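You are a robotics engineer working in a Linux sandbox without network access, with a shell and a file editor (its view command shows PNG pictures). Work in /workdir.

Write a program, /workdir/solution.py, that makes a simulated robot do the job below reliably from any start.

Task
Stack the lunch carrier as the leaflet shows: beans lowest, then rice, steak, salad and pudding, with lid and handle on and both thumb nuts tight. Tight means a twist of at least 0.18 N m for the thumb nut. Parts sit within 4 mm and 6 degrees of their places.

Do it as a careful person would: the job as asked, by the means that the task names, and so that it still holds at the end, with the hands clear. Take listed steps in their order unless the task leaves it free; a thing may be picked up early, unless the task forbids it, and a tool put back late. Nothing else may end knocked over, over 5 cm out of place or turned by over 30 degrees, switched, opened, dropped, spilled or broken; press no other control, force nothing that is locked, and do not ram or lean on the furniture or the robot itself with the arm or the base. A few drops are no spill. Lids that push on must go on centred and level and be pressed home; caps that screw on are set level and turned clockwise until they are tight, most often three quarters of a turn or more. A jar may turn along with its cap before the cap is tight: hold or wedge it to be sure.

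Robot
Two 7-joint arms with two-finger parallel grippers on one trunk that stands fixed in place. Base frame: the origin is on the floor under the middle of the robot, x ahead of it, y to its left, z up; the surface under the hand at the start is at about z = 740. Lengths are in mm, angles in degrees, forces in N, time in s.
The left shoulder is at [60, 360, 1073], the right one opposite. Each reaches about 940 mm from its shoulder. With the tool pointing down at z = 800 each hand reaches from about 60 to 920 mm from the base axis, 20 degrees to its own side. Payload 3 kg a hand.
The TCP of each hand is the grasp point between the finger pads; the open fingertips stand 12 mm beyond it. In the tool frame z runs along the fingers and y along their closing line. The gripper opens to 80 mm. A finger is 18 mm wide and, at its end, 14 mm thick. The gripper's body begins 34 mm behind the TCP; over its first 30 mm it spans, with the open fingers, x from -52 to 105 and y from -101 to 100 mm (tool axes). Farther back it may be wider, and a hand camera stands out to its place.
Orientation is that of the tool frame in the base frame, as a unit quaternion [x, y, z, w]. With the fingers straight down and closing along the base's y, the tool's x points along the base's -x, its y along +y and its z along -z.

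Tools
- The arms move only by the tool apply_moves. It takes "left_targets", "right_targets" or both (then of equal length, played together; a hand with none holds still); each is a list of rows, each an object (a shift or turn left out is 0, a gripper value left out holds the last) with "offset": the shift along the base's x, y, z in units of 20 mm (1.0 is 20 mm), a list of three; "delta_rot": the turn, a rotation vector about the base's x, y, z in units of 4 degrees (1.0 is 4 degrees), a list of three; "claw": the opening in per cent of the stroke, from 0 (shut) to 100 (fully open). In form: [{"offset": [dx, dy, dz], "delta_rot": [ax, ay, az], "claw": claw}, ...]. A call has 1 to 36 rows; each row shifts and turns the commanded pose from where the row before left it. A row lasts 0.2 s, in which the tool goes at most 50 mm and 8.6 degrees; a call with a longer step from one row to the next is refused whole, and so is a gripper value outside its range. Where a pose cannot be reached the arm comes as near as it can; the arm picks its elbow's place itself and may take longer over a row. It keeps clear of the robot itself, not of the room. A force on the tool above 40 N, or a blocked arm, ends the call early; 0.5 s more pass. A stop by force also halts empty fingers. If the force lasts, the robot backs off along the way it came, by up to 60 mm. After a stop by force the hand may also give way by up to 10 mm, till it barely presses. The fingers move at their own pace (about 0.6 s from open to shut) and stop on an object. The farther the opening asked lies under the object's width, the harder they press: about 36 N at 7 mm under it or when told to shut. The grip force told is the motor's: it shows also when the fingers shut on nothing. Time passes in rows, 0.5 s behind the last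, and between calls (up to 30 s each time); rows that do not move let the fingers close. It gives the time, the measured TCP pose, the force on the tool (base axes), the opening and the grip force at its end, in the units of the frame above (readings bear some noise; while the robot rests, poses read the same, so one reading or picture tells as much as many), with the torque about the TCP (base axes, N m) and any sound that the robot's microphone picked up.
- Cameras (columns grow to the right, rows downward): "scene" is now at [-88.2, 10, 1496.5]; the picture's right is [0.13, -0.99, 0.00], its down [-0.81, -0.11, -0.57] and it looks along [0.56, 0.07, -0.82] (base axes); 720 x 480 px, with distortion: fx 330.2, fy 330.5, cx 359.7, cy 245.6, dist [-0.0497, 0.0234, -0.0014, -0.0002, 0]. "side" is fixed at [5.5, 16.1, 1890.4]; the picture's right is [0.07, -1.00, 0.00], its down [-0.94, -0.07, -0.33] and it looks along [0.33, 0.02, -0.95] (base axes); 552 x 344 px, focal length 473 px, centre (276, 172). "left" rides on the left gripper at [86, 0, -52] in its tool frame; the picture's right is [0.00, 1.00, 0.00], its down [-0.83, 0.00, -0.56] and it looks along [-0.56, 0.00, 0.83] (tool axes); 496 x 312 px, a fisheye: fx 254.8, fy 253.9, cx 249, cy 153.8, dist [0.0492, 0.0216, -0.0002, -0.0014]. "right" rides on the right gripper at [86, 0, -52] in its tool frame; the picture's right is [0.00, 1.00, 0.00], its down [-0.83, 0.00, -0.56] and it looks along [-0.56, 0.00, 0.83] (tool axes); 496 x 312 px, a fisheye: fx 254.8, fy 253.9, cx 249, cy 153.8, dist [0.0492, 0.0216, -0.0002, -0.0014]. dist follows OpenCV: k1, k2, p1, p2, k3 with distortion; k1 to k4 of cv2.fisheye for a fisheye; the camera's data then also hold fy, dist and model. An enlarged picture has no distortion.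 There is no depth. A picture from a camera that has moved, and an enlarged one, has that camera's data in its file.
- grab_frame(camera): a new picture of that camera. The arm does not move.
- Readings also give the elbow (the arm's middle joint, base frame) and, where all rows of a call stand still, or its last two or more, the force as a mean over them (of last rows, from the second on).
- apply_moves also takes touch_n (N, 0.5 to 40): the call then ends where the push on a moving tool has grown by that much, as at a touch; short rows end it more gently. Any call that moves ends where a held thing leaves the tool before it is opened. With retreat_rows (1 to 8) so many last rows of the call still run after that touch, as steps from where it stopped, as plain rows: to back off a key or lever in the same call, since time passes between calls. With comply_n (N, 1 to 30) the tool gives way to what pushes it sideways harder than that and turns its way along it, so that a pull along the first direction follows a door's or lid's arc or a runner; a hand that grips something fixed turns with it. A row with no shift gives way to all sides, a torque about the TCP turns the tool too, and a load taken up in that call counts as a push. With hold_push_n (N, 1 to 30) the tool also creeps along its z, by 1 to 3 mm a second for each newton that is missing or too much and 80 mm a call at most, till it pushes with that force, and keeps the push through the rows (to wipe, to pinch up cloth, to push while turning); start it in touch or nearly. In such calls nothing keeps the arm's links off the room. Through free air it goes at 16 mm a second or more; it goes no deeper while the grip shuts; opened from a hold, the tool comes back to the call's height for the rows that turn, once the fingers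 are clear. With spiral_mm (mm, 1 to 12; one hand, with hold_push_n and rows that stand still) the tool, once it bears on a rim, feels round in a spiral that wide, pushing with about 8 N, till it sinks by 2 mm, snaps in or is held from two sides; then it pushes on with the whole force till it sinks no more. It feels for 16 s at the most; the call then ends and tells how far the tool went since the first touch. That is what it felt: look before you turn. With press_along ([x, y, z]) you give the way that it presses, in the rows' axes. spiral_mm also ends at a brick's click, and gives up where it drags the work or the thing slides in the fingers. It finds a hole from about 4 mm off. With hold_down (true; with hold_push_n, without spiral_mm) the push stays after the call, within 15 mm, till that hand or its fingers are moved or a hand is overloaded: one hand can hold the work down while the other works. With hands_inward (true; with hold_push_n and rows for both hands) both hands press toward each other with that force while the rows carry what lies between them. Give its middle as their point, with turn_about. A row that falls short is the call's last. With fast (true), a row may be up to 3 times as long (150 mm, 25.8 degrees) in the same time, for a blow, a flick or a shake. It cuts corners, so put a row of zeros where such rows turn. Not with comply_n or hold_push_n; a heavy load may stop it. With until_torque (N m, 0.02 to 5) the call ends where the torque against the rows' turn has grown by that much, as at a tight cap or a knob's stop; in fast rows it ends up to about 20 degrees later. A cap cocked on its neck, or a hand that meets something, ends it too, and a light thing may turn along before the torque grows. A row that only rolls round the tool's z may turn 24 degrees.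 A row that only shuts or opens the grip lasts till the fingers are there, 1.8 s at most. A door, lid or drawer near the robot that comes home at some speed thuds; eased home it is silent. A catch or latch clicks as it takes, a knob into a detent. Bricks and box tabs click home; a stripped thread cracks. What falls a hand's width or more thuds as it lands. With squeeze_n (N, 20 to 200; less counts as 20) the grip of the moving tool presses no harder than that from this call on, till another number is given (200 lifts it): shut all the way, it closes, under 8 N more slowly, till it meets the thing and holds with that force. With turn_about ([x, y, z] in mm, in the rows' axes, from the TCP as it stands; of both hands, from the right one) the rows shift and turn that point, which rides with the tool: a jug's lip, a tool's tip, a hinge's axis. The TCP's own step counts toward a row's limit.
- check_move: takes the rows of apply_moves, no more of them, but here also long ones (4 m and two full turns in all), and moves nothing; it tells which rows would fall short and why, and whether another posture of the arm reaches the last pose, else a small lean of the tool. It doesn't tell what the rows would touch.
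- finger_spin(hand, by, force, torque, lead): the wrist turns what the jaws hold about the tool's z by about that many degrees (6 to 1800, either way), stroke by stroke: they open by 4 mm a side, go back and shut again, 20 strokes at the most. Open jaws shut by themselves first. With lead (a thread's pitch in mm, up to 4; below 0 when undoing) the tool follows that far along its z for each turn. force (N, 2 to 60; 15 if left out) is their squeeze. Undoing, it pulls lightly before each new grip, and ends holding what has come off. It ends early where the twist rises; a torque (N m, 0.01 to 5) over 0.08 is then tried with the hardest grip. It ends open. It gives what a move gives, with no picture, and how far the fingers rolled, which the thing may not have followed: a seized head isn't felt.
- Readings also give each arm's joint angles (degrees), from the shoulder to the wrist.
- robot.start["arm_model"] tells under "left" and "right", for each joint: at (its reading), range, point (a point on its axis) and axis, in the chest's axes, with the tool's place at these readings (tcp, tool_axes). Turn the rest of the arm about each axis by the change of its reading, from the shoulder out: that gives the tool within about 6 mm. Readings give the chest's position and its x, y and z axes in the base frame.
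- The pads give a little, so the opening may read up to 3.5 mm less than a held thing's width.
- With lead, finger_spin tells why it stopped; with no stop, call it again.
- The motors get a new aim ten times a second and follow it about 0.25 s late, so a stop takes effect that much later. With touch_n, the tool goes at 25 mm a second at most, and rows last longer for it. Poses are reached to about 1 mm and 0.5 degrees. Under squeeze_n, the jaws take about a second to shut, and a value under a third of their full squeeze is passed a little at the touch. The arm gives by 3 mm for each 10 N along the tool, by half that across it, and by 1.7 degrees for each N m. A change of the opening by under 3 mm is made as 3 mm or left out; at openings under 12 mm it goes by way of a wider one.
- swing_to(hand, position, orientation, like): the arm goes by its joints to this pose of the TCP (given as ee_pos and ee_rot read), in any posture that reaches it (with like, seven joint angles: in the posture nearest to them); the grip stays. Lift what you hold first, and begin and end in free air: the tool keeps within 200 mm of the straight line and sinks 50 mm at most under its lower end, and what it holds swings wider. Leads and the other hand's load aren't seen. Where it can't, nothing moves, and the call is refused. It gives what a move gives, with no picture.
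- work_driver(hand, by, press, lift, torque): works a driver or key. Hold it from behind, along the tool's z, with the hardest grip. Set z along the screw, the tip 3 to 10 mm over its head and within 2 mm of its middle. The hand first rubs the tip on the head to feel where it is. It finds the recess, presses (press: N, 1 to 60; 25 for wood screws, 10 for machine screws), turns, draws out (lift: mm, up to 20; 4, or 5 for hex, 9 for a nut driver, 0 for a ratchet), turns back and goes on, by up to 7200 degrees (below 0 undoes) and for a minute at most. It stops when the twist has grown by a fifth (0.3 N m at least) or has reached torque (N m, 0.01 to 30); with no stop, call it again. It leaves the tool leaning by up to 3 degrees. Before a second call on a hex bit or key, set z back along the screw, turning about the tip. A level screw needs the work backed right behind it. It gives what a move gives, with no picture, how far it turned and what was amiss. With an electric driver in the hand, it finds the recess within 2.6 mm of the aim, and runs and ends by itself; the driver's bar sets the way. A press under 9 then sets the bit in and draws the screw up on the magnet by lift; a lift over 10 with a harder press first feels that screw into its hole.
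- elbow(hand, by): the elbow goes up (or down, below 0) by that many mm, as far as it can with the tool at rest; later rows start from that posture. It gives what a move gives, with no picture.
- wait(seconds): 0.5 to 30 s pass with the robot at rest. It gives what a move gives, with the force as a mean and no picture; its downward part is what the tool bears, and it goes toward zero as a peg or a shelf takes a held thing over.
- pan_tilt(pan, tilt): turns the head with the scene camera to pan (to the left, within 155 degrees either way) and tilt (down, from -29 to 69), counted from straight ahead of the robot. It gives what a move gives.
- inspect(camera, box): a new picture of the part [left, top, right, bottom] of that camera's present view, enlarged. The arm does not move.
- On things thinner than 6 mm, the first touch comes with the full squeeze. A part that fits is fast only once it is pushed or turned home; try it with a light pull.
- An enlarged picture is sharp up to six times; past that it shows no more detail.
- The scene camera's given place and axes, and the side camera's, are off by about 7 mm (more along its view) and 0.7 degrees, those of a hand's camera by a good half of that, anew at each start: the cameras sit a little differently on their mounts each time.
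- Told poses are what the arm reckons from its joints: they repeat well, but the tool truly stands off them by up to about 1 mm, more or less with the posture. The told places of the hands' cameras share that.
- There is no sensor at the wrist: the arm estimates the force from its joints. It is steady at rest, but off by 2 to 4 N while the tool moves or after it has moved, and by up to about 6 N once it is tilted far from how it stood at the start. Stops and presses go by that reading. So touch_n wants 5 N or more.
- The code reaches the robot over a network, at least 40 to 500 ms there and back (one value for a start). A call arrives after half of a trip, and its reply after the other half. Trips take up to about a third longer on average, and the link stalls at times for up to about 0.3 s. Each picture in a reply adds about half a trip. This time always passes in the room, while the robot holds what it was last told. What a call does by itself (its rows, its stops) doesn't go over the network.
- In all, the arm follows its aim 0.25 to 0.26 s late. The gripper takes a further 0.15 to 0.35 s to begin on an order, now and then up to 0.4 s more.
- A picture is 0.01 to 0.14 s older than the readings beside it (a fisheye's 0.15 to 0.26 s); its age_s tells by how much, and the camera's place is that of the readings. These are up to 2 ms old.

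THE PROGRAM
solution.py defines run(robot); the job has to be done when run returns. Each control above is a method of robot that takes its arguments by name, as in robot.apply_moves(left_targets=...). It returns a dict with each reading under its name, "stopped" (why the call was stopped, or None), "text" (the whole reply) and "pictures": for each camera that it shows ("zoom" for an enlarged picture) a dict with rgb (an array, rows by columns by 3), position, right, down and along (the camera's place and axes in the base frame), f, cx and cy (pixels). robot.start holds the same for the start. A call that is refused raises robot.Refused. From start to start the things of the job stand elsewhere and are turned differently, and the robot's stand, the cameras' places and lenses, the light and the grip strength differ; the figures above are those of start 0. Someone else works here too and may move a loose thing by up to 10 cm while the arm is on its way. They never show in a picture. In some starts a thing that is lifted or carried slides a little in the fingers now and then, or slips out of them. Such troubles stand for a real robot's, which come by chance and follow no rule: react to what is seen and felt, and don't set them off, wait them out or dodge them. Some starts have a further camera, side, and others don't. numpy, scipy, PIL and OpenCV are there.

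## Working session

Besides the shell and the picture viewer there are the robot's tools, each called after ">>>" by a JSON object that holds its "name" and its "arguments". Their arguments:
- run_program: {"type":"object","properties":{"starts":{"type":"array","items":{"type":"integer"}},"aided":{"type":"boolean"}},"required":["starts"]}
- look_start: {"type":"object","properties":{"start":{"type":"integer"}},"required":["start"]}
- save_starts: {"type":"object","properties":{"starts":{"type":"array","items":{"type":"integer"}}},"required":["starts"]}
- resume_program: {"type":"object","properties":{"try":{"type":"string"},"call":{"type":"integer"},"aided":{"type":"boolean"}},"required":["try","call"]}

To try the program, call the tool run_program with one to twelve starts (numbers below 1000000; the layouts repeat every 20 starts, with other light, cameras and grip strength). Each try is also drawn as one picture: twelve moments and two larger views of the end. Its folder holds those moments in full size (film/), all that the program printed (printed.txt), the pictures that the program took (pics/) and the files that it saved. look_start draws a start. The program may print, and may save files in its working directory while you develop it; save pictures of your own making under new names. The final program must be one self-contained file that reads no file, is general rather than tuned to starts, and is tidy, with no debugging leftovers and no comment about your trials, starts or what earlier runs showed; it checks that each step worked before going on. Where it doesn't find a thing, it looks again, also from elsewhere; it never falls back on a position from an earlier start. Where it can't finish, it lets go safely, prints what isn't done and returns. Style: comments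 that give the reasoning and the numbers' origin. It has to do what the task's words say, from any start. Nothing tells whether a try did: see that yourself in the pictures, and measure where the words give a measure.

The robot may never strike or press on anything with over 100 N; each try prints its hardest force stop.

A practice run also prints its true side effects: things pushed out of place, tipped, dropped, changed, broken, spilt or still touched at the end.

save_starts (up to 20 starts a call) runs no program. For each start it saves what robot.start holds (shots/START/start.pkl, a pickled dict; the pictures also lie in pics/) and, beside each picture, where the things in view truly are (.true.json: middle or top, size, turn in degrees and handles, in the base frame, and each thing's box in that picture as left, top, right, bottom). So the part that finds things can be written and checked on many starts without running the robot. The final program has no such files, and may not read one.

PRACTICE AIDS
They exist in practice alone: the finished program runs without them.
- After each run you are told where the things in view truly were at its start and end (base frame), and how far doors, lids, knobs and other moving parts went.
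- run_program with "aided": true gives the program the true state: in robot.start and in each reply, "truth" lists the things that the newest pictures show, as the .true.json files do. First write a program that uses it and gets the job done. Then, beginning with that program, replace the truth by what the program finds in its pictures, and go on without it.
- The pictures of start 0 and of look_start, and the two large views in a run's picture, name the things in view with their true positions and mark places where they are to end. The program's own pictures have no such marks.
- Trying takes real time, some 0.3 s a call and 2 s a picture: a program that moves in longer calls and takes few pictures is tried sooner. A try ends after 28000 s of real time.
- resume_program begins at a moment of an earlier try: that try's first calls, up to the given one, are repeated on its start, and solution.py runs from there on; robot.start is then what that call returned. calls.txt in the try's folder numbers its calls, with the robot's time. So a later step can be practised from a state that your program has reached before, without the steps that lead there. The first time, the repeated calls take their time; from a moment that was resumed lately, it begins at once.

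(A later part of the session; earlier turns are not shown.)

```bash
cd /workdir && cat src/g_job.py
```

```text
# --------------------------------------------------------------------------------------------
# The job
# --------------------------------------------------------------------------------------------

TOUCH = 10.0     # N; the force reading may swing by 4 N either way in motion
TIGHT = 0.18     # N m, as the task asks
THREAD = 6.0     # mm over its seat at which a nut takes the thread; the pitch is 1 mm
# Shifts along the tool's x and y by which a part that catches is tried again; holes catch from
# 1.3 mm off. A picture leaves most doubt along x, which is the camera's line of sight.
FEEL = [(0, 0), (-1.3, 0), (1.3, 0), (0, 1.3), (0, -1.3), (-2.6, 0), (2.6, 0)]
SWEEP = 60.0     # degrees to either side that the fingers can turn a nut and miss the handle's post


class Job:
    def __init__(self, robot):
        self.scene = Scene(robot)
        self.planner = Planner(self.scene)
        self.nuts = []          # the nuts that are on a rod
        self.prepared = False   # whether the cameras are calibrated
        self.cleared = False    # whether all things stand where they can be worked with
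        self.done = False
        self.failures = 0.0     # since the last part went on

    # ---- Picking up and putting down ----

    def pick(self, arm, thing, grip):
        scene = self.scene
        thing.tries.append((arm, grip))
        scene.travel(arm, thing.pose @ grip.pose)
        arm.claw(grip.opening)
        for height, doubt in ((85, 35), (0, 6)):
            arm.glide(shifted(thing.pose @ grip.pose @ rigid((0, 0, -45)), height * UP), bend=True)
            fit = scene.locate(arm, thing.shape, thing.pose, doubt)
            trace("located", arm, thing=thing, fit=fit)
            if not fit.holds_up(0.45):
                thing.known = False
                raise Setback(f"the {thing.name} is not where it was")
            thing.pose = scene.settled(fit.pose)
        # From here on the fingers may shift it.
        thing.known, tool = False, thing.pose @ grip.pose
        if arm.glide(tool, 5, TOUCH) or np.linalg.norm(step_between(arm.pose, tool)[0]) > 2.5:
            raise Setback(f"the fingers don't get to the {thing.name}")
        arm.claw(0)
        if abs(arm.read("grip_width") - grip.width) > 2.5:
            width = arm.read("grip_width")
            arm.claw(grip.opening)
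            raise Setback(f"the fingers shut to {width} mm on the {thing.name}")
        arm.held, arm.load = inverse(grip.pose), (thing, grip)
        arm.glide(shifted(arm.pose, self.planner.lift(thing) * UP), 15, bend=True)
        # It may have fallen over a rod.
        if gap(apply(thing.pose, thing.shape.hull), scene.tall_things(thing)).min() < 10:
            arm.rise(scene.table + HIGH)
        self.check_grip(arm)

    def check_grip(self, arm):
        """Measure how the part sits in the fingers; it may slide or swivel between the pads."""
        thing, grip = arm.load
        shape = thing.shape
        view = arm.look(arm.outline(shape, arm.pose @ arm.held), 8)
        # Whatever else it does, the jaws keep it centred along their closing line and square to it.
        shift, turn = step_between(np.eye(4), arm.held @ grip.pose)
        held = rigid(shift * (1, 0, 1), turn * (0, 1, 1)) @ inverse(grip.pose)
        rolls = range(-6, 7, 2) if len(shape.yaws) > 1 else [0]

        def fit_from(guess):
            return Fit(shape, [view], guess, (3, 0.7, 3, 1.2, 2, 3 * (len(rolls) > 1)), ROUGH, pivot=view.tool)

        fit = fit_from(view.tool @ held)
        if fit.share() < 0.72:
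            poses = [view.tool @ rigid(turn=(0, pitch, roll)) @ held
                     for pitch in range(-9, 10, 3) for roll in rolls]
            other = max((fit_from(pose) for _, pose in scan(shape, [view], poses, 1.2, 6, 7.2)[:3]), key=Fit.share)
            fit = other if other.share() > fit.share() + 0.05 else fit
        trace("held", arm, thing=thing, fit=fit, before=arm.held,
              slid=np.concatenate(step_between(np.eye(4), inverse(view.tool) @ fit.pose @ inverse(arm.held))))
        if fit.share() < 0.4:
            raise Setback(f"the {thing.name} has shifted in the fingers")
        arm.held = inverse(view.tool) @ fit.pose

    def carry_up(self, arm, target):
        """Bring the held part to a pose higher than all things."""
        foot = self.planner.foot(arm, arm.load[0], target)
        if foot is not None:
            arm.swing(foot)
        arm.glide(raised(arm.pose, target[2, 3]), 48, bend=True)
        arm.swing(target)

    def release(self, arm):
        thing, grip = arm.load
        if arm.held is not None:
            thing.pose, arm.held = arm.pose @ arm.held, None
        arm.claw(grip.opening)

    def set_down(self, arm):
        """Put the held part on a free spot, as upright as can be, and draw the hand back."""
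        scene, (thing, grip) = self.scene, arm.load
        tool = self.planner.spot(arm, thing, arm.held, grip.opening)[1]
        if tool is None:
            raise Setback(f"there is no room for the {thing.name}")
        trace("spot", arm, at=(tool @ arm.held)[:3, 3], lean=lean_of(tool), tilt=tilt_of(tool @ arm.held))
        over = shifted(tool, self.planner.lift(thing) * UP)
        if self.planner.passable(arm, thing, arm.arc(arm.pose, over, 10)):
            arm.swing(over)
        else:
            self.carry_up(arm, raised(tool, scene.table + HIGH))
            arm.glide(over, bend=True)
        arm.glide(shifted(tool, 8 * UP), 15)
        arm.glide(shifted(tool, -UP), 3, TOUCH)
        self.release(arm)
        # What was let go at a tilt has to be looked at again.
        thing.known, thing.pose = scene.stands(thing.pose), scene.settled(thing.pose)
        arm.glide(arm.pose @ rigid((0, 0, -45)), 15, bend=True)

    def move_aside(self, thing):
        """Move a thing to where it can be worked with."""
        arm, grip = self.planner.hold(thing)
        self.pick(arm, thing, grip)
        self.set_down(arm)

    # ---- Threading a part onto the rods ----

    def measure_rods(self, part, plan):
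        """Measure the rods from two sides, with the empty hand that will thread."""
        scene, stack, arm = self.scene, self.scene.stack, plan.arm

        def aside(y):
            over = stack.pose @ pointing_down(0, 0, TIP + 55, yaw_of(plan.goal @ plan.grip.pose))
            return arm.within_reach(over @ rigid((0, y, 0)))

        scene.travel(arm, aside(75))
        arm.claw(16)
        arm.glide(aside(75))
        fit = scene.locate(arm, stack.shape, stack.pose, 25)
        trace("stack", arm, thing=stack, fit=fit)
        if fit.share() < 0.45:
            stack.known = False
            raise Setback("the frame is not where it was")
        stack.pose = upright(*fit.pose[:2, 3], scene.table, yaw_of(fit.pose))
        low = max(TIP - 40, stack.shape.height + 3)
        tips = [Tips([x], low) for x in sorted(apply(plan.goal, part.shape.holes)[:, 0], reverse=True)]
        views = [[arm.look(arm.outline(tip, stack.pose), 8)] for tip in tips]
        arm.glide(aside(-75))
        places = []
        for tip, seen in zip(tips, views):
            seen.append(arm.look(arm.outline(tip, stack.pose), 8))
            fit = Fit(tip, seen, scan(tip, seen, [stack.pose], 0.4, 2.8)[0][1], (2, 2, 1, 0, 0, 0), FINE)
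            trace("rod", arm, thing=stack, fit=fit, off=(fit.pose - stack.pose)[:3, 3])
            if fit.share() < 0.45:
                raise Setback("a rod's tip can't be made out")
            places.append(apply(inverse(stack.pose) @ fit.pose, (0, 0, 0)))
        turn = math.degrees((places[0][1] - places[-1][1]) / (2 * ROD))
        stack.pose = stack.pose @ upright(*np.mean(places, 0), turn)
        trace("rods", arm, pose=stack.pose)

    def check_frame(self, arm):
        """Make sure, looking past the held part, that nobody has moved the frame meanwhile."""
        stack = self.scene.stack
        view = arm.look(arm.outline(stack.shape, stack.pose), 8)
        screens = [(arm.load[0].shape, view.tool @ arm.held)]
        fit = Fit(stack.shape, [view], stack.pose, (2, 2, 1, 0.3, 0.3, 1), ROUGH, screens)
        trace("frame", arm, thing=stack, fit=fit, n=len(fit.hits))
        if fit.share() < 0.45:
            stack.known = False
            raise Setback("the frame has been moved")

    def thread(self, arm, goal):
        """Lower the held part over the rods' tips, until they stand 9 mm in its holes."""
        stack, part = self.scene.stack, arm.load[0]
        holes = part.shape.holes
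        at_tips = stack.pose @ raised(goal, TIP - holes[0][2])

        def holding_at(z):
            return shifted(aim, z * UP) @ inverse(arm.held)

        def holes_off():
            self.check_grip(arm)
            return apply(arm.pose @ arm.held, holes) - apply(aim, holes)

        aim = at_tips
        self.carry_up(arm, holding_at(holes[0][2] + 22))
        arm.rows([{}])
        self.check_frame(arm)
        for shift in FEEL:
            aim = shifted(at_tips, arm.pose[:3, :2] @ shift * (1, 1, 0))
            arm.glide(holding_at(12))
            for _ in range(3):
                # A short move ends within 0.5 mm.
                miss = np.abs(holes_off()[:, :2]).max()
                trace("aligned", arm, miss=miss)
                if miss > 0.7:
                    arm.glide(holding_at(6))
                if miss < 2:
                    break
            arm.glide(holding_at(-9), 2.5, TOUCH)
            off = holes_off()
            trace("entered", arm, off=off, shift=shift)
            if off[:, 2].max() < -4 and np.abs(off[:, :2]).max() < 3.5:
                return
            arm.glide(shifted(arm.pose, 18 * UP))
        raise Setback(f"the {part.name} catches on a rod's tip")

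    def lower(self, arm, goal):
        """Slide the held part down the rods until it rests."""
        seat = shifted(self.scene.stack.pose @ goal, 0.5 * UP)
        # A pan's foot nests only if it is centred more closely than the rods hold it.
        for x, y in ((0, 0), (0, 0), (1, 0), (-1, 0), (0, 1), (0, -1), (1, 1), (-1, -1)):
            arm.glide(seat @ rigid((x, y, 0)) @ inverse(arm.held), 5, TOUCH)
            self.check_grip(arm)
            height = (arm.pose @ arm.held)[2, 3] - seat[2, 3]
            trace("lowered", arm, off=height)
            if height < 2.2:
                return
            arm.glide(shifted(arm.pose, 4 * UP))
        raise Setback(f"the {arm.load[0].name} sticks on the rods")

    def is_seated(self, arm, part, goal):
        seat = self.scene.stack.pose @ goal
        arm.glide(shifted(arm.pose, 40 * UP), bend=True)
        fit = self.scene.locate(arm, part.shape, seat, 5, (3, 3, 2, 1, 1, 3))
        shift = fit.pose[:3, 3] - seat[:3, 3]
        trace("seated", arm, thing=part, fit=fit, shift=shift)
        return fit.holds_up(0.4) and np.abs(shift).max() < 3

    # ---- The thumb nuts ----

    def over_nut(self, nut, height, roll=0.0):
        """The tool's pose over a nut on its rod; without a roll, the jaws close across the handle."""
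        yaw = yaw_of(self.scene.stack.pose @ nut.plan.goal @ nut.plan.grip.pose)
        return pointing_down(*nut.pose[:2, 3], nut.pose[2, 3] + height, yaw + roll)

    def find_carrier(self, arm):
        """Measure the carrier from over a nut, with the fingers above it."""
        stack = self.scene.stack
        fit = self.scene.locate(arm, stack.shape, stack.pose, 40)
        trace("stack", arm, thing=stack, fit=fit)
        if fit.share() < 0.4:
            stack.known = False
            raise Setback("the carrier is not where it was")
        stack.pose = upright(*fit.pose[:2, 3], self.scene.table, yaw_of(fit.pose))

    def go_over(self, nut):
        """Bring the open fingers 50 mm over a nut on its rod, and measure the carrier."""
        scene, arm = self.scene, nut.plan.arm
        if scene.working is not arm or apart(arm.pose, nut.pose) > 20 or arm.pose[2, 3] < nut.pose[2, 3]:
            nut.pose = raised(scene.stack.pose @ nut.plan.goal, nut.pose[2, 3])
            scene.travel(arm, self.over_nut(nut, 0))
        arm.claw(36)
        arm.glide(raised(arm.pose, nut.pose[2, 3] + 65))
        arm.glide(self.over_nut(nut, 65))
        self.find_carrier(arm)
        nut.pose = raised(scene.stack.pose @ nut.plan.goal, nut.pose[2, 3])

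    def go_round(self, nut):
        """From over a nut, lower the open fingers to either side of it."""
        arm = nut.plan.arm
        arm.glide(self.over_nut(nut, 40, -SWEEP))
        fit = self.scene.locate(arm, nut.shape, nut.pose, 5, (3, 3, 1, 0.3, 0.3, 0))
        trace("round", arm, thing=nut, fit=fit)
        if fit.share() < 0.45:
            raise Setback(f"the {nut.name} can't be made out on its rod")
        nut.pose = upright(*fit.pose[:3, 3], 0)
        if arm.glide(self.over_nut(nut, 15, -SWEEP), 5, TOUCH):
            raise Setback(f"the fingers don't get round the {nut.name}")

    def grip_nut(self, nut):
        """With open fingers, roll back to the start of a stroke; then centre on the nut and shut.

        Off centre, each stroke would drag the carrier. Views from both ends of the roll fix the
        nut's place, and its height too.
        """
        arm = nut.plan.arm
        views = [arm.look(arm.outline(nut.shape, nut.pose), 4)]
        # Clockwise from above is a positive roll of a tool that points down.
        back = wrap(yaw_of(arm.pose) - yaw_of(self.over_nut(nut, 0))) - SWEEP
        arm.rows(arm.roll(back, 23) + [{}])
        views.append(arm.look(arm.outline(nut.shape, nut.pose), 4))
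        fit = Fit(nut.shape, views, scan(nut.shape, views, [nut.pose], 1.0, 4)[0][1], (3, 3, 2, 0.3, 0.3, 0), ROUGH)
        trace("nut", arm, thing=nut, fit=fit, over=fit.pose[2, 3] - self.scene.table - nut.seat,
              off=(inverse(arm.pose) @ fit.pose)[:2, 3])
        if fit.share() < 0.45:
            raise Setback(f"the {nut.name} is not between the fingers")
        nut.pose = upright(*fit.pose[:3, 3], 0)
        arm.glide(self.over_nut(nut, 15, SWEEP))
        arm.claw(0)

    def run_down(self, nut):
        """Turn a nut down to about half a turn short of its seat.

        Tightened alone, it would tip lid and handle and lift their other end off the thread.
        """
        arm, heights, turns = nut.plan.arm, [], [nut.turns]
        self.go_over(nut)
        self.go_round(nut)
        while nut.turns < THREAD - 0.7 and len(heights) < 9:
            self.grip_nut(nut)
            heights.append(nut.pose[2, 3])
            before = yaw_of(arm.pose)
            stopped = arm.rows(arm.roll(2 * SWEEP, 8), True, until_torque=0.45)
            nut.turns += wrap(before - yaw_of(arm.pose)) / 360
            turns.append(nut.turns)
            trace("stroke", arm, turns=nut.turns, stopped=stopped)
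            arm.claw(36)
        # With a pitch of 1 mm it must have sunk by as many millimetres as it was given turns.
        given, sunk = turns[-2] - turns[0], heights[0] - heights[-1]
        if sunk < given - 1.2 or nut.turns < turns[0] + 0.1:
            nut.turns = turns[0] + max(sunk, 0)
            raise Setback(f"the {nut.name} doesn't run down its thread")

    def turned_along(self, arm, nut):
        """By how many degrees the carrier has turned clockwise about a nut."""
        stack = self.scene.stack
        view = arm.look(arm.outline(stack.shape, stack.pose), 15)
        poses = [turned(nut.pose, -a) @ inverse(nut.pose) @ stack.pose for a in np.arange(-3, 18, 1.5)]
        score, pose = scan(stack.shape, [view], poses, 1.0, 3)[0]
        trace("along", arm, score=score, turn=wrap(yaw_of(stack.pose) - yaw_of(pose)))
        return wrap(yaw_of(stack.pose) - yaw_of(pose))

    def tighten(self, nut):
        """Turn a nut until it stalls at a twist surely over TIGHT. Returns how far the fingers turned.

        The twist is read from the joints: each reading scatters by 0.07 N m about an offset,
        which is taken in free air. So a reading alone proves little, and the nut also has to
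        stall: its knurl then forces the jaws apart, or it takes the carrier along. Either
        needs about 0.3 N m. It is turned in steps of 10 degrees, since the carrier would tip
        if that went on.
        """
        arm, twists = nut.plan.arm, []

        def step():
            arm.rows(arm.roll(10, 5) + [{}, {}], True, until_torque=0.6)
            return arm.read("wrist_torque")[2]

        self.go_over(nut)
        arm.glide(self.over_nut(nut, 65, SWEEP))
        idle = [step() for _ in range(12)]
        offset = np.mean(idle)
        trace("idle", arm, idle=idle)
        self.go_round(nut)
        for _ in range(10):
            self.grip_nut(nut)
            widths = [arm.read("grip_width")]
            for _ in range(round(SWEEP / 5)):
                twists.append(step() - offset)
                widths.append(arm.read("grip_width"))
                trace("twist", arm, twist=twists[-1], offset=offset)
                along = twists[-1] > 0.15 and self.turned_along(arm, nut) > 4
                forced = np.max(widths - np.minimum.accumulate(widths)) > 0.55
                # The twist swings as the knurl's teeth pass the pads, two of them in three steps.
                tight = (along or forced) and max(twists[-3:]) > TIGHT + 0.07
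                if tight or along:
                    break
            arm.claw(36)
            if tight or along:
                self.go_over(nut)
                if tight:
                    return 10 * len(twists)
                self.go_round(nut)
        raise Setback(f"the {nut.name} doesn't get tight")

    def tighten_both(self):
        """Tighten the nuts by turns, until one is found to be tight still."""
        for count, nut in enumerate(3 * self.nuts[::-1]):
            if self.tighten(nut) <= 80 and count > 0:
                return
        raise Setback("the thumb nuts don't stay tight")

    # ---- The whole ----

    def stack_part(self, part, plan):
        scene, arm, is_nut = self.scene, plan.arm, isinstance(part.shape, Nut)
        rest = shifted(plan.goal, THREAD * is_nut * UP)
        self.measure_rods(part, plan)
        self.pick(arm, part, plan.grip)
        try:
            self.thread(arm, plan.goal)
            self.lower(arm, rest)
        except Slip:
            # From right over the rods it may have run down them to its place.
            if apart(part.pose, scene.stack.pose @ rest) > 10:
                raise
        self.release(arm)
        if not self.is_seated(arm, part, rest):
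            raise Setback(f"the {part.name} is not in its place")
        part.plan = plan
        if is_nut:
            scene.free_rods.remove(round(plan.goal[0, 3]))
            self.nuts.append(part)
        scene.stack.shape = Stack(scene.stack.shape.layers + [(part.shape, plan.goal[:3, 3])])
        scene.loose.remove(part)
        trace("checkpoint", None, job=self)

    def prepare(self):
        """Find the things, and then, on the frame, the errors of all three cameras."""
        scene = self.scene
        scene.survey()
        surveyed = scene.stack.pose
        if surveyed is None:
            scene.search(scene.stack)
        for arm in scene.arms[::-1]:
            try:
                scene.calibrate(arm)
            except Setback:
                scene.stack.known = False
                scene.search(scene.stack)
                scene.calibrate(arm)
        if surveyed is not None and apart(scene.stack.pose, surveyed) < 25:
            scene.bias = (scene.stack.pose - surveyed)[:3, 3] * (1, 1, 0)
        for thing in [*scene.loose, scene.leaflet]:
            if thing.known:
                thing.pose = raised(shifted(thing.pose, scene.bias), scene.table)
        self.prepared = True
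        trace("checkpoint", None, job=self)

    def next_step(self):
        """Do what is most urgent as things stand."""
        scene = self.scene
        holding = [arm for arm in scene.arms if arm.held is not None]
        missing = [thing for thing in (scene.stack, *scene.loose) if not thing.known
                   and (thing.pose is not None or thing in scene.loose[:1])]
        if holding:
            holding[0].rise(scene.table + HIGH)
            self.set_down(holding[0])
        elif not self.prepared:
            self.prepare()
        elif missing:
            scene.search(missing[0])
        elif not self.cleared:
            thing = self.planner.misplaced() if self.failures < 2 else None
            self.cleared = thing is None
            if thing is not None:
                self.move_aside(thing)
        elif self.nuts and self.nuts[-1].turns < THREAD - 0.7:
            self.run_down(self.nuts[-1])
            trace("checkpoint", None, job=self)
        elif not scene.loose:
            self.tighten_both()
            self.done = True
        else:
            part, plan = scene.loose[0], self.planner.plan(scene.loose[0])
            trace("plan", plan.arm, part=part, plan=plan)
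            if plan is NO_PLAN:
                self.move_aside(part)
            else:
                self.stack_part(part, plan)

    def clear_hands(self):
        """Set down what is still held, if need be on whatever lies under it, and park the arms."""
        scene = self.scene
        for arm in scene.by_turns():
            if arm.held is not None:
                with contextlib.suppress(Setback):
                    arm.rise(scene.table + HIGH)
                    self.set_down(arm)
            with contextlib.suppress(Setback):
                if arm.held is not None:
                    arm.glide(raised(arm.pose, scene.table), 5, TOUCH, bend=True)
                    self.release(arm)
                scene.park(arm)

    def run(self):
        loose = self.scene.loose
        # The job takes 14 steps, and each part that slips up to six more.
        for _ in range(80):
            left = len(loose)
            try:
                self.next_step()
            except Setback as setback:
                print("Setback:", setback)
                trace("setback " + str(setback), None, job=self, slip=isinstance(setback, Slip))
                # A slip is mere chance, and a thorough search isn't worth many repeats.
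                self.failures += {Slip: 0.25, Lost: 2.5}.get(type(setback), 1)
            if len(loose) < left:
                self.failures = 0
            if self.done or self.failures >= 5:
                break
        self.clear_hands()
        undone = [f"the {part.name} is not on" for part in loose] + ["the thumb nuts are not tight"]
        print("Done." if self.done else "Not done: " + "; ".join(undone))


def run(robot):
    Job(robot).run()
```

```bash
cd /workdir && cat src/e_scene.py; cat dev/f1.py; cat dev/p0.py; cat build.sh
```

```text
# --------------------------------------------------------------------------------------------
# What stands where
# --------------------------------------------------------------------------------------------

HIGH = 330.0     # travel height of the TCP over the table: a held pan clears rods and leaflet by 25


class Thing:
    """Something on the table. pose is where it was last; known says whether it is still there."""

    def __init__(self, name, shape, seat=None):
        self.name, self.shape = name, shape
        self.seat = seat    # height of its underside in the finished carrier
        self.pose, self.known = None, False
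        self.plan = None    # how it came onto the rods
        self.tries = []     # the (arm, grip) of each try to take it
        self.turns = 0.0    # of a nut: how far it has been run down


def parts():
    """The parts in the leaflet's order. Pans nest 4 mm deep, so they follow every 38 mm."""
    pans = [("bean pan", (0.40, 0.20, -0.55), (1.13, 0.10, -1.00)),       # red
            ("rice pan", (0.00, -0.05, 0.65), (-0.40, -0.68, -0.70)),     # blue
            ("steak pan", (0.40, 0.24, -0.29), (0.18, 0.90, -0.25)),      # yellow
            ("salad pan", (-0.10, 0.70, 0.25), (-0.65, 0.43, -0.80)),     # green
            ("pudding pan", (0.59, 0.77, -0.33), (-0.02, -0.04, 0.20))]   # white
    return ([Thing(name, Pan(food, wall), 7 + 38 * k) for k, (name, food, wall) in enumerate(pans)]
            + [Thing("lid", Lid(), 195), Thing("handle", Handle(), 219)]
            + [Thing(f"{which} thumb nut", Nut(), 225) for which in ("first", "second")])


class Scene:
    """The arms and the things on the table, and the ways of finding those."""

    def __init__(self, robot):
        self.link = Link(robot)
        self.arms = [Arm(self.link, name) for name in ("left", "right")]
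        self.table = TABLE
        self.stack, self.leaflet = Thing("frame", Stack()), Thing("leaflet", Leaflet())
        self.loose = parts()
        self.free_rods = [ROD, -ROD]
        self.ground = np.zeros((0, 2), np.float32)    # places where things stood: surely table
        self.bias = np.zeros(3)    # by how much the scene camera's places are off
        self.working = None        # the arm that is over the table

    def things(self):
        return [self.stack, *self.loose, self.leaflet]

    def obstacles(self, but=None):
        return [(t.shape, t.pose) for t in self.things() if t.known and t is not but]

    def tall_things(self, but=None):
        return [(t.shape, t.pose) for t in (self.stack, self.leaflet) if t.known and t is not but]

    def at_turn_of(self, part):
        """The obstacles as they will be when a part's turn comes; the frame is the first."""
        turn = self.loose.index(part)
        layers = self.stack.shape.layers + [(p.shape, p.seat * UP) for p in self.loose[:turn]]
        later = [t for t in (*self.loose[turn + 1:], self.leaflet) if t.known]
        return [(Stack(layers), self.stack.pose)] + [(t.shape, t.pose) for t in later]

    def inland(self, points):
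        """How far points lie inside the area that is surely table; below 0 outside it."""
        outline = cv2.convexHull(self.ground)
        return np.array([cv2.pointPolygonTest(outline, (float(x), float(y)), True) for x, y, _ in points])

    def stands(self, pose):
        """Whether a thing at this pose stands upright on the table."""
        return tilt_of(pose) < 3 and pose[2, 3] < self.table + 4

    def settled(self, pose):
        """The pose, less its errors of height and tilt if it stands on the table."""
        return upright(*pose[:2, 3], self.table, yaw_of(pose)) if self.stands(pose) else pose

    # ---- Getting about ----

    def by_turns(self):
        """Both arms, first the one that is over the table."""
        return self.arms[::-1] if self.working is self.arms[1] else self.arms

    def park(self, arm):
        arm.rise(self.table + HIGH)
        arm.swing(arm.around(55, 400, self.table + 480))

    def travel(self, arm, pose):
        """Bring the hand high over a pose, with the other arm out of the way."""
        if self.working is not arm:
            self.park(self.arms[arm is self.arms[0]])
            self.working = arm
        arm.rise(self.table + HIGH)
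        arm.swing(raised(pose, self.table + HIGH))

    # ---- Finding things ----

    def top_view(self):
        """The table by the scene camera. Arms raised straight ahead hide the least of it."""
        for arm in self.by_turns():
            arm.rise(self.table + HIGH)
            arm.swing(arm.around(0, 380, self.table + 560))
        self.working = None
        self.link.call("pan_tilt", pan=0, tilt=52)
        boxes = [(x, y, x + 210, y + 140) for x in (45, 255, 465) for y in (100, 240)]
        views = [View(self.link.zoom("scene", box)) for box in boxes]
        for view in views:
            view.pose = shifted(view.pose, self.bias)
        return TopView(views, self.table)

    def survey(self):
        """Find all that stands upright on the table. What isn't seen may merely be hidden."""
        view = self.top_view()
        for _, thing, pose in best_first((score, thing, pose) for thing in self.things()
                                         for score, pose, _ in view.find(thing.shape) if score > 0.45):
            if not thing.known and all(apart(pose, place) > shape.core + thing.shape.core
                                       for shape, place in self.obstacles()):
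                self.note(thing, pose)
        self.ground = np.float32([pose[:2, 3] for _, pose in self.obstacles(self.leaflet)])
        # The leaflet stands at the table's far edge, before a wall.
        for arm in self.arms if self.leaflet.known else []:
            arm.wall = apply(self.leaflet.pose, (190, 0, 0))[0]
        trace("surveyed", None, scene=self)

    def note(self, thing, pose):
        # The frame looks the same half a turn on, but its rods must keep their names.
        if thing is self.stack and thing.pose is not None and dot(pose[:3, 0], thing.pose[:3, 0]) < 0:
            pose = turned(pose, 180)
        thing.pose, thing.known = pose, True

    def sightings(self, thing):
        """Places where a thing may lie, likeliest first. Further looks are taken only as needed."""
        shape, stack = thing.shape, self.stack
        last = None if thing.pose is None else shape.middle(thing.pose)
        on_top = [stack.pose[:3, 3] + (stack.shape.height - 5) * UP] if stack.known else []
        alike = [t.pose[:3, 3] for t in self.things() if t.known and type(t.shape) is type(shape)]

        def seen_in(view, rest, least, count):
            return [place for score, _, place in view.find(shape, shape.lying(rest), on_top, last)
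                    if score > least and all(np.linalg.norm(place - other) > 1.5 * shape.core for other in alike)][:count]

        # The upright outline also marks a part that leans. The others mislead more easily.
        view = self.top_view()
        yield from seen_in(view, shape.rests[0], 0.3, 3)
        if last is not None:
            if on_top and gap(last, [(stack.shape, raised(stack.pose, last[2]))]) < 20:
                yield from (on_top[0], thing.pose[:3, 3])
            yield np.append(last[:2], self.table)
        for rest in shape.rests[1:2]:
            yield from seen_in(view, rest, 0.35, 2)
        # The carrier or an arm may hide it from the scene camera: the hands' cameras go looking.
        stations = list(grid(240, 240, 480, 0).reshape(-1, 3) + (540, 0, self.table))
        if last is not None:
            stations = sorted(stations, key=lambda place: np.linalg.norm(place - last))[:5]
        behind = [stack.pose[:3, 3] + 130 * unit((stack.pose[:3, 3] - view.pose[:3, 3]) * (1, 1, 0))] if on_top else []
        for station in behind + stations:
            for view in [TopView([view], self.table) for view in self.views_of(station, 170)]:
                for rest in shape.rests[:2]:
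                    yield from seen_in(view, rest, 0.5, 1)

    def examine(self, thing, place):
        """The pose of a thing that lies in any way near a place, or None."""
        shape = thing.shape
        place = np.append(place[:2], max(place[2], self.table + 18))
        views = self.views_of(place, np.ptp(shape.hull[:, 0]) / 2 + 9 * shape.step)
        fits = []
        for turns in (shape.rests, shape.leanings) if len(views) > 1 else ():
            if not any(fit.share() > 0.85 for fit in fits):
                # Another thing doesn't count, but a nut may lie round a rod.
                fits += [fit for turn in turns for fit in tumbled(shape, views, place, turn)
                         if gap(shape.middle(fit.pose) + (6, 0, 0), self.obstacles()) > 0]
        fit = max(fits, key=Fit.evidence, default=None)
        trace("examined", self.working, part=thing, place=place, best=fit, views=views)
        # The right part in the right pose gives a share of 0.75 or more, anything else 0.6 at most.
        if fit is None or not fit.holds_up(0.67):
            return None
        if isinstance(shape, Pan):
            tops = [TopView([view], self.table) for view in views]
            pans = [part for part in parts() if isinstance(part.shape, Pan)]
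            if min(pans, key=lambda pan: sum(np.sum(top.discord(pan.shape, fit.pose, np.zeros((1, 3))))
                                             for top in tops)).name != thing.name:
                return None
        return fit.pose

    def search(self, thing):
        """Find a thing that was moved, has fallen or is hidden, and see how it lies."""
        tried = []
        for place in self.sightings(thing):
            if all(np.linalg.norm(place - other) > 4 * thing.shape.step for other in tried):
                tried.append(place)
                pose = self.examine(thing, place)
                if pose is not None:
                    return self.note(thing, self.settled(pose))
                if len(tried) == 9:
                    break
        raise Lost(f"the {thing.name} can't be found")

    def locate(self, arm, shape, guess, doubt, sigma=(5, 5, 1, 0.3, 0.3, 5)):
        """Fit a shape, up to doubt mm from a guess, in a picture by the hand's camera."""
        views = [arm.look(arm.outline(shape, guess), doubt)]
        turns = np.linspace(-0.3, 0.3, 11) * doubt if len(shape.yaws) > 1 else [0]
        guess = scan(shape, views, turns_of(guess, turns), max(1.0, doubt / 20), doubt)[0][1]
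        return Fit(shape, views, guess, sigma, ROUGH, pivot=rigid(guess[:3, 3]))

    def viewpoints(self, arm, place):
        """Up to three high poses from which a hand's camera sees a place from different sides."""
        # The camera looks best about 23 degrees off the tool's axis.
        back = 0.42 * (self.table + HIGH - LENS[2, 3] - place[2]) - LENS[0, 3]
        poses = np.array([arm.within_reach(pointing_down(*place[:2], self.table + HIGH, yaw) @ rigid((back, 0, 0)))
                          for yaw in range(0, 360, 30)])
        eyes, (x, y, z) = (poses @ LENS)[:, :3, 3], (placed(inverse(poses), [place])[:, 0] - LENS[:3, 3]).T
        # The camera sees from straight below itself to its own fingers, 50 degrees on.
        good = (np.abs(np.degrees(np.arctan2(-x, z)) - 27) < 15) & (np.abs(y) < 0.5 * z)
        good &= np.isfinite(arm.strain(poses, self.tall_things()))
        for shape, pose in self.tall_things():
            if gap(place, [(shape, pose)]) > 0:
                good &= ~hidden(apply(inverse(pose), eyes), apply(inverse(pose), place), shape.bulk)
        poses = sorted(poses[good], key=lambda pose: arm.posture(pose)[0][6])
        return [poses[k] for k in sorted({round(t * (len(poses) - 1)) for t in (0.1, 0.5, 0.9)} if poses else [])]

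    def views_of(self, place, margin):
        """Pictures of a place from several sides, by the hand that has the best view of it."""
        arm, poses = max(((arm, self.viewpoints(arm, place)) for arm in self.by_turns()), key=lambda o: len(o[1]))
        views = []
        for pose in poses:
            self.travel(arm, pose)
            arm.claw(80)
            views.append(arm.look(np.array([place]), margin))
        return views

    def calibrate(self, arm):
        """Find how a hand's camera really sits, from views of the frame and of its own fingers.

        Turning the hand shows the camera's offset from the tool's axis, the rods' length shows
        its tilt, and the fingers its height.
        """
        stack, views = self.stack, []
        arm.claw(80)
        fingers = Fingers(arm.read("grip_width"))
        for roll in (-75, 0, 75):
            over = pointing_down(*stack.pose[:2, 3], self.table + HIGH, 0)
            joints = arm.posture(over)[0]
            self.travel(arm, turned(over, arm.side * (roll - 45 - joints[6])))
            arm.glide(arm.within_reach(raised(arm.pose, self.table + TIP + 50)))
            views.append(arm.look(np.vstack([arm.outline(stack.shape, stack.pose), arm.outline(fingers, arm.pose)]), 25))
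        # First the fingers alone, in the tool's frame: they give the camera's place to a millimetre.
        for view in views:
            view.pose = LENS
        seen = Fit(fingers, views, scan(fingers, views, [np.eye(4)], 0.9, 13, 13)[0][1], (3, 3, 3, 0, 0, 0), FINE)
        mount, sights = inverse(seen.pose @ LENS) @ LENS, []
        for view in views:
            view.pose = view.told @ mount
            guess = scan(stack.shape, [view], turns_of(stack.pose, range(-8, 9, 2)), 1.5, 45)[0][1]
            sights.append((view, Fit(stack.shape, [view], guess, (8, 8, 5, 1, 1, 4), ROUGH).pose))
        start = raised(upright(*np.mean([pose[:3, 3] for _, pose in sights], 0), yaw_of(sights[1][1])), self.table)

        def cameras(x):
            return [inverse(view.told @ rigid(x[:3], x[3:6])) for view, _ in sights]

        def frame_seen(x):
            return [camera @ start @ rigid(x[6:9], (0, 0, x[9])) for camera in cameras(x)]

        def all_seen(x):
            return frame_seen(x) + [inverse(LENS @ rigid(x[:3], x[3:6]))] * len(sights)

        x, sigma = np.zeros(10), np.array([5, 5, 5, 0.5, 0.5, 0.5, 20, 20, 2, 5])
        x[:3] = mount[:3, 3]
        probes = ([Probes(stack.shape, view, pose).search(0.8) for view, pose in sights]
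                  + [Probes(fingers, view, view.tool).search(0.8) for view in views])
        for _ in range(6):
            x = adjust(probes, all_seen, x, sigma)
        for reach in ROUGH[1:]:
            arm.mount, stack.pose = rigid(x[:3], x[3:6]), start @ rigid(x[6:9], (0, 0, x[9]))
            for view, _ in sights:
                view.pose = view.told @ arm.mount
            probes = ([Probes(stack.shape, view, stack.pose).search(reach) for view, _ in sights]
                      + [Probes(fingers, view, view.tool).search(reach) for view, _ in sights])
            x = adjust(probes, all_seen, x, sigma)
        shares = [float(p.hits().mean()) if len(p.points) else 0.0 for p in probes]
        trace("calibrated", arm, x=x, shares=shares, probes=probes)
        if min(shares) < 0.6:
            raise Setback("the views of the frame don't agree")
        self.table = stack.pose[2, 3]
from p0 import *
import glob
def job_from(run,call=None):
    k=int(run.split('start')[1])%20; j=job_for(k); s=j.scene
    fs=sorted(glob.glob(f'runs/{run}/state*.pkl'),key=lambda f:int(f.split('state')[1][:-4]))
    S=pickle.load(open([f for f in fs if call is None or int(f.split('state')[1][:-4])<=call][-1],'rb'))
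    by={t.name:t for t in s.things()}
    for n,p in S['poses'].items(): by[n].pose=p; by[n].known=n not in S['unknown']
    s.stack.shape=Stack(s.stack.shape.layers+[(by[n].shape,b) for n,b in S['layers']]); s.loose=[p for p in s.loose if p.name in S['poses']]
    s.table,s.ground,s.free_rods=S['table'],S['ground'],S['free']
    for a in s.arms: a.wall=apply(s.leaflet.pose,(190,0,0))[0] if s.leaflet.known else np.inf
    s.working=next((a for a in s.arms if a.name==S['working']),None)
    return j
def why(arm,poses,obstacles,opening=None):
    joints, wrist, forearm = arm.posture(poses)
    span = np.linalg.norm(wrist - arm.shoulder, axis=-1)
    slack = np.minimum(joints - arm.ranges[:, 0], arm.ranges[:, 1] - joints)
    balls=HAND_BALLS
    inward = -arm.side * unit(np.cross(UP, (wrist - arm.shoulder)))
    centres = np.concatenate([placed(poses, balls[:, :3]), wrist[:, None]- FOREARM_BALLS[:, :1] * forearm[:, None]+ FOREARM_BALLS[:, 1:2] * inward[:, None]], 1)
    room = gap(centres, obstacles) - np.append(balls[:, 3], FOREARM_BALLS[:, 2])
    across = np.linalg.norm(centres[:, :len(balls), :2] - arm.shoulder[:2] * (1, -1), axis=-1) - balls[:, 3]
    f=lambda a:a.round().astype(int).tolist()
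    return dict(span=f(span),slack=f(slack.min(-1)),j=f(slack.argmin(-1)),room=f(room[:,:len(balls)].min(1)),fore=f(room[:,len(balls):].min(1)),across=f(across.min(1)),wall=f(arm.wall-np.maximum(centres[..., 0].max(1) + 40, poses[:, 0, 3] + 105)),side=f(100*np.abs(dot(poses[:, :3, 2], inward))))
if __name__=='__main__':
    j=job_from('028_start35'); s=j.scene; P=j.planner
    print([(t.name[:5],t.pose[:2,3].round().tolist(),round(yaw_of(t.pose))) for t in s.things()],s.arms[0].wall)
    print('prospect',P.prospect(s.stack,s.stack.pose[None]))
    part=s.loose[0]
    for arm in s.arms:
        print(arm.name,[round(float(P.picking(arm,part,g,s.at_turn_of(part))),1) for g in part.shape.grips])
        print(arm.name,[round(float(min(P.threading(arm,part,g,goal,s.stack.pose[None],s.tall_things())[0] for goal in P.goals(part,g,[]))),1) for g in part.shape.grips])
        print(arm.name,'holds',sorted(round(float(P.picking(arm,part,g,s.obstacles(part))),1) for g in part.shape.holds)[:5])
        g=part.shape.grips[0]; print(why(arm,(part.pose@g.pose)[None],s.obstacles(part)))
import sys,pickle,time,glob; sys.path.insert(0,'/workdir')
for f in sorted(glob.glob('/workdir/src/*.py')): exec(open(f).read())
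def trace(*a,**k): pass
from lay import layout
class Rb: pass
def job_for(k):
    r=Rb(); r.start=pickle.load(open(f'shots/{k}/start.pkl','rb')); j=Job(r); L=layout(k); s=j.scene
    for t in s.things():
        key={'frame':'carrier frame','lid':'carrier lid','handle':'carrying handle','leaflet':'carrier leaflet'}.get(t.name,'thumb nut' if 'nut' in t.name else t.name)
        u=next((u for u in L if u['name']==key),None)
        if u is None: continue
        L.remove(u); t.pose=upright(*u['centre'][:2],740,u['yaw']); t.known=True
        if t.name=='leaflet': t.pose=t.pose@upright(0,-96.5,0,90)
    s.ground=np.float32([p[:2,3] for _,p in s.obstacles(s.leaflet)])
    for a in s.arms if s.leaflet.known else []: a.wall=apply(s.leaflet.pose,(190,0,0))[0]
    return j
def put(arm,pose):
    arm.link.readings[arm.name+'_ee_pos']=pose[:3,3]; arm.link.readings[arm.name+'_ee_rot']=Rotation.from_matrix(pose[:3,:3]).as_quat()
def move(j,t,out):
    P=j.planner; t0=time.time()
    try: arm,g=P.hold(t)
    except Setback as e: out.append('[NO MOVE]'); return False
    c,tool=P.spot(arm,t,inverse(g.pose),g.opening); new=tool@inverse(g.pose)
    out.append(f"[move {t.name[:5]} {arm.name[0]} lean{lean_of(t.pose@g.pose):.0f} {t.pose[:2,3].round()}->{new[:2,3].round()} {yaw_of(t.pose):.0f}->{yaw_of(new):.0f} tilt {tilt_of(new):.0f} c{c:.1f} {time.time()-t0:.0f}s]"); t.pose=upright(*new[:2,3],740,yaw_of(new)); return True
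if __name__=='__main__':
  for k in [int(a) for a in sys.argv[1:]] or range(20):
    j=job_for(k); s=j.scene; P=j.planner; out=[]; t0=time.time()
    for _ in range(5):
        t=P.misplaced()
        if t is None or not move(j,t,out): break
    out.append(f'{time.time()-t0:.0f}s')
    for part in list(s.loose):
        p=P.plan(part)
        if p.arm is None and move(j,part,out): p=P.plan(part)
        o=f"{part.name[:3]} {p.arm.name[0] if p.arm else '-'}{p.strain:.1f}"
        if p.arm:
            a=p.arm; put(a,a.within_reach(shifted(part.pose@p.grip.pose,60*UP))); a.held=inverse(p.grip.pose)
            tg=s.stack.pose@raised(p.goal,TIP+22)@p.grip.pose; f=P.foot(a,part,tg); f2=a.pose if f is None else f
            o+=f"/{'h' if f is None else ''}{apart(f2,tg):.0f}/{P.exposure(a,part,f2[None])[0]:.1f}"
        out.append(o); s.loose.remove(part); s.working=p.arm
        if 'nut' in part.name and p.arm: s.free_rods.remove(round(p.goal[0,3]))
        s.stack.shape=Stack(s.stack.shape.layers+[(part.shape,p.goal[:3,3] if p.arm else part.seat*UP)])
    print(f'{k:2d}',*out,round(time.time()-t0,1),flush=True)
#!/bin/sh
# ./build.sh            final program (trace calls stripped)
# ./build.sh dev [STATE.pkl] [EXTRA.py]   with tracing, optionally resumed from a checkpoint
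cd /workdir
if [ "$1" = dev ]; then
  cat src/*.py dev/trace.py > solution.py; shift
  for f in "$@"; do case $f in
    *.pkl) python3 -c "import base64,sys;print('import base64;STATE=pickle.loads(base64.b64decode(%r))'%base64.b64encode(open('$f','rb').read()))" >> solution.py;;
    *) cat $f >> solution.py;; esac; done
else
  python3 dev/strip.py > solution.py
fi
python3 -m pyflakes solution.py 2>/dev/null; python3 -c "import solution"
```

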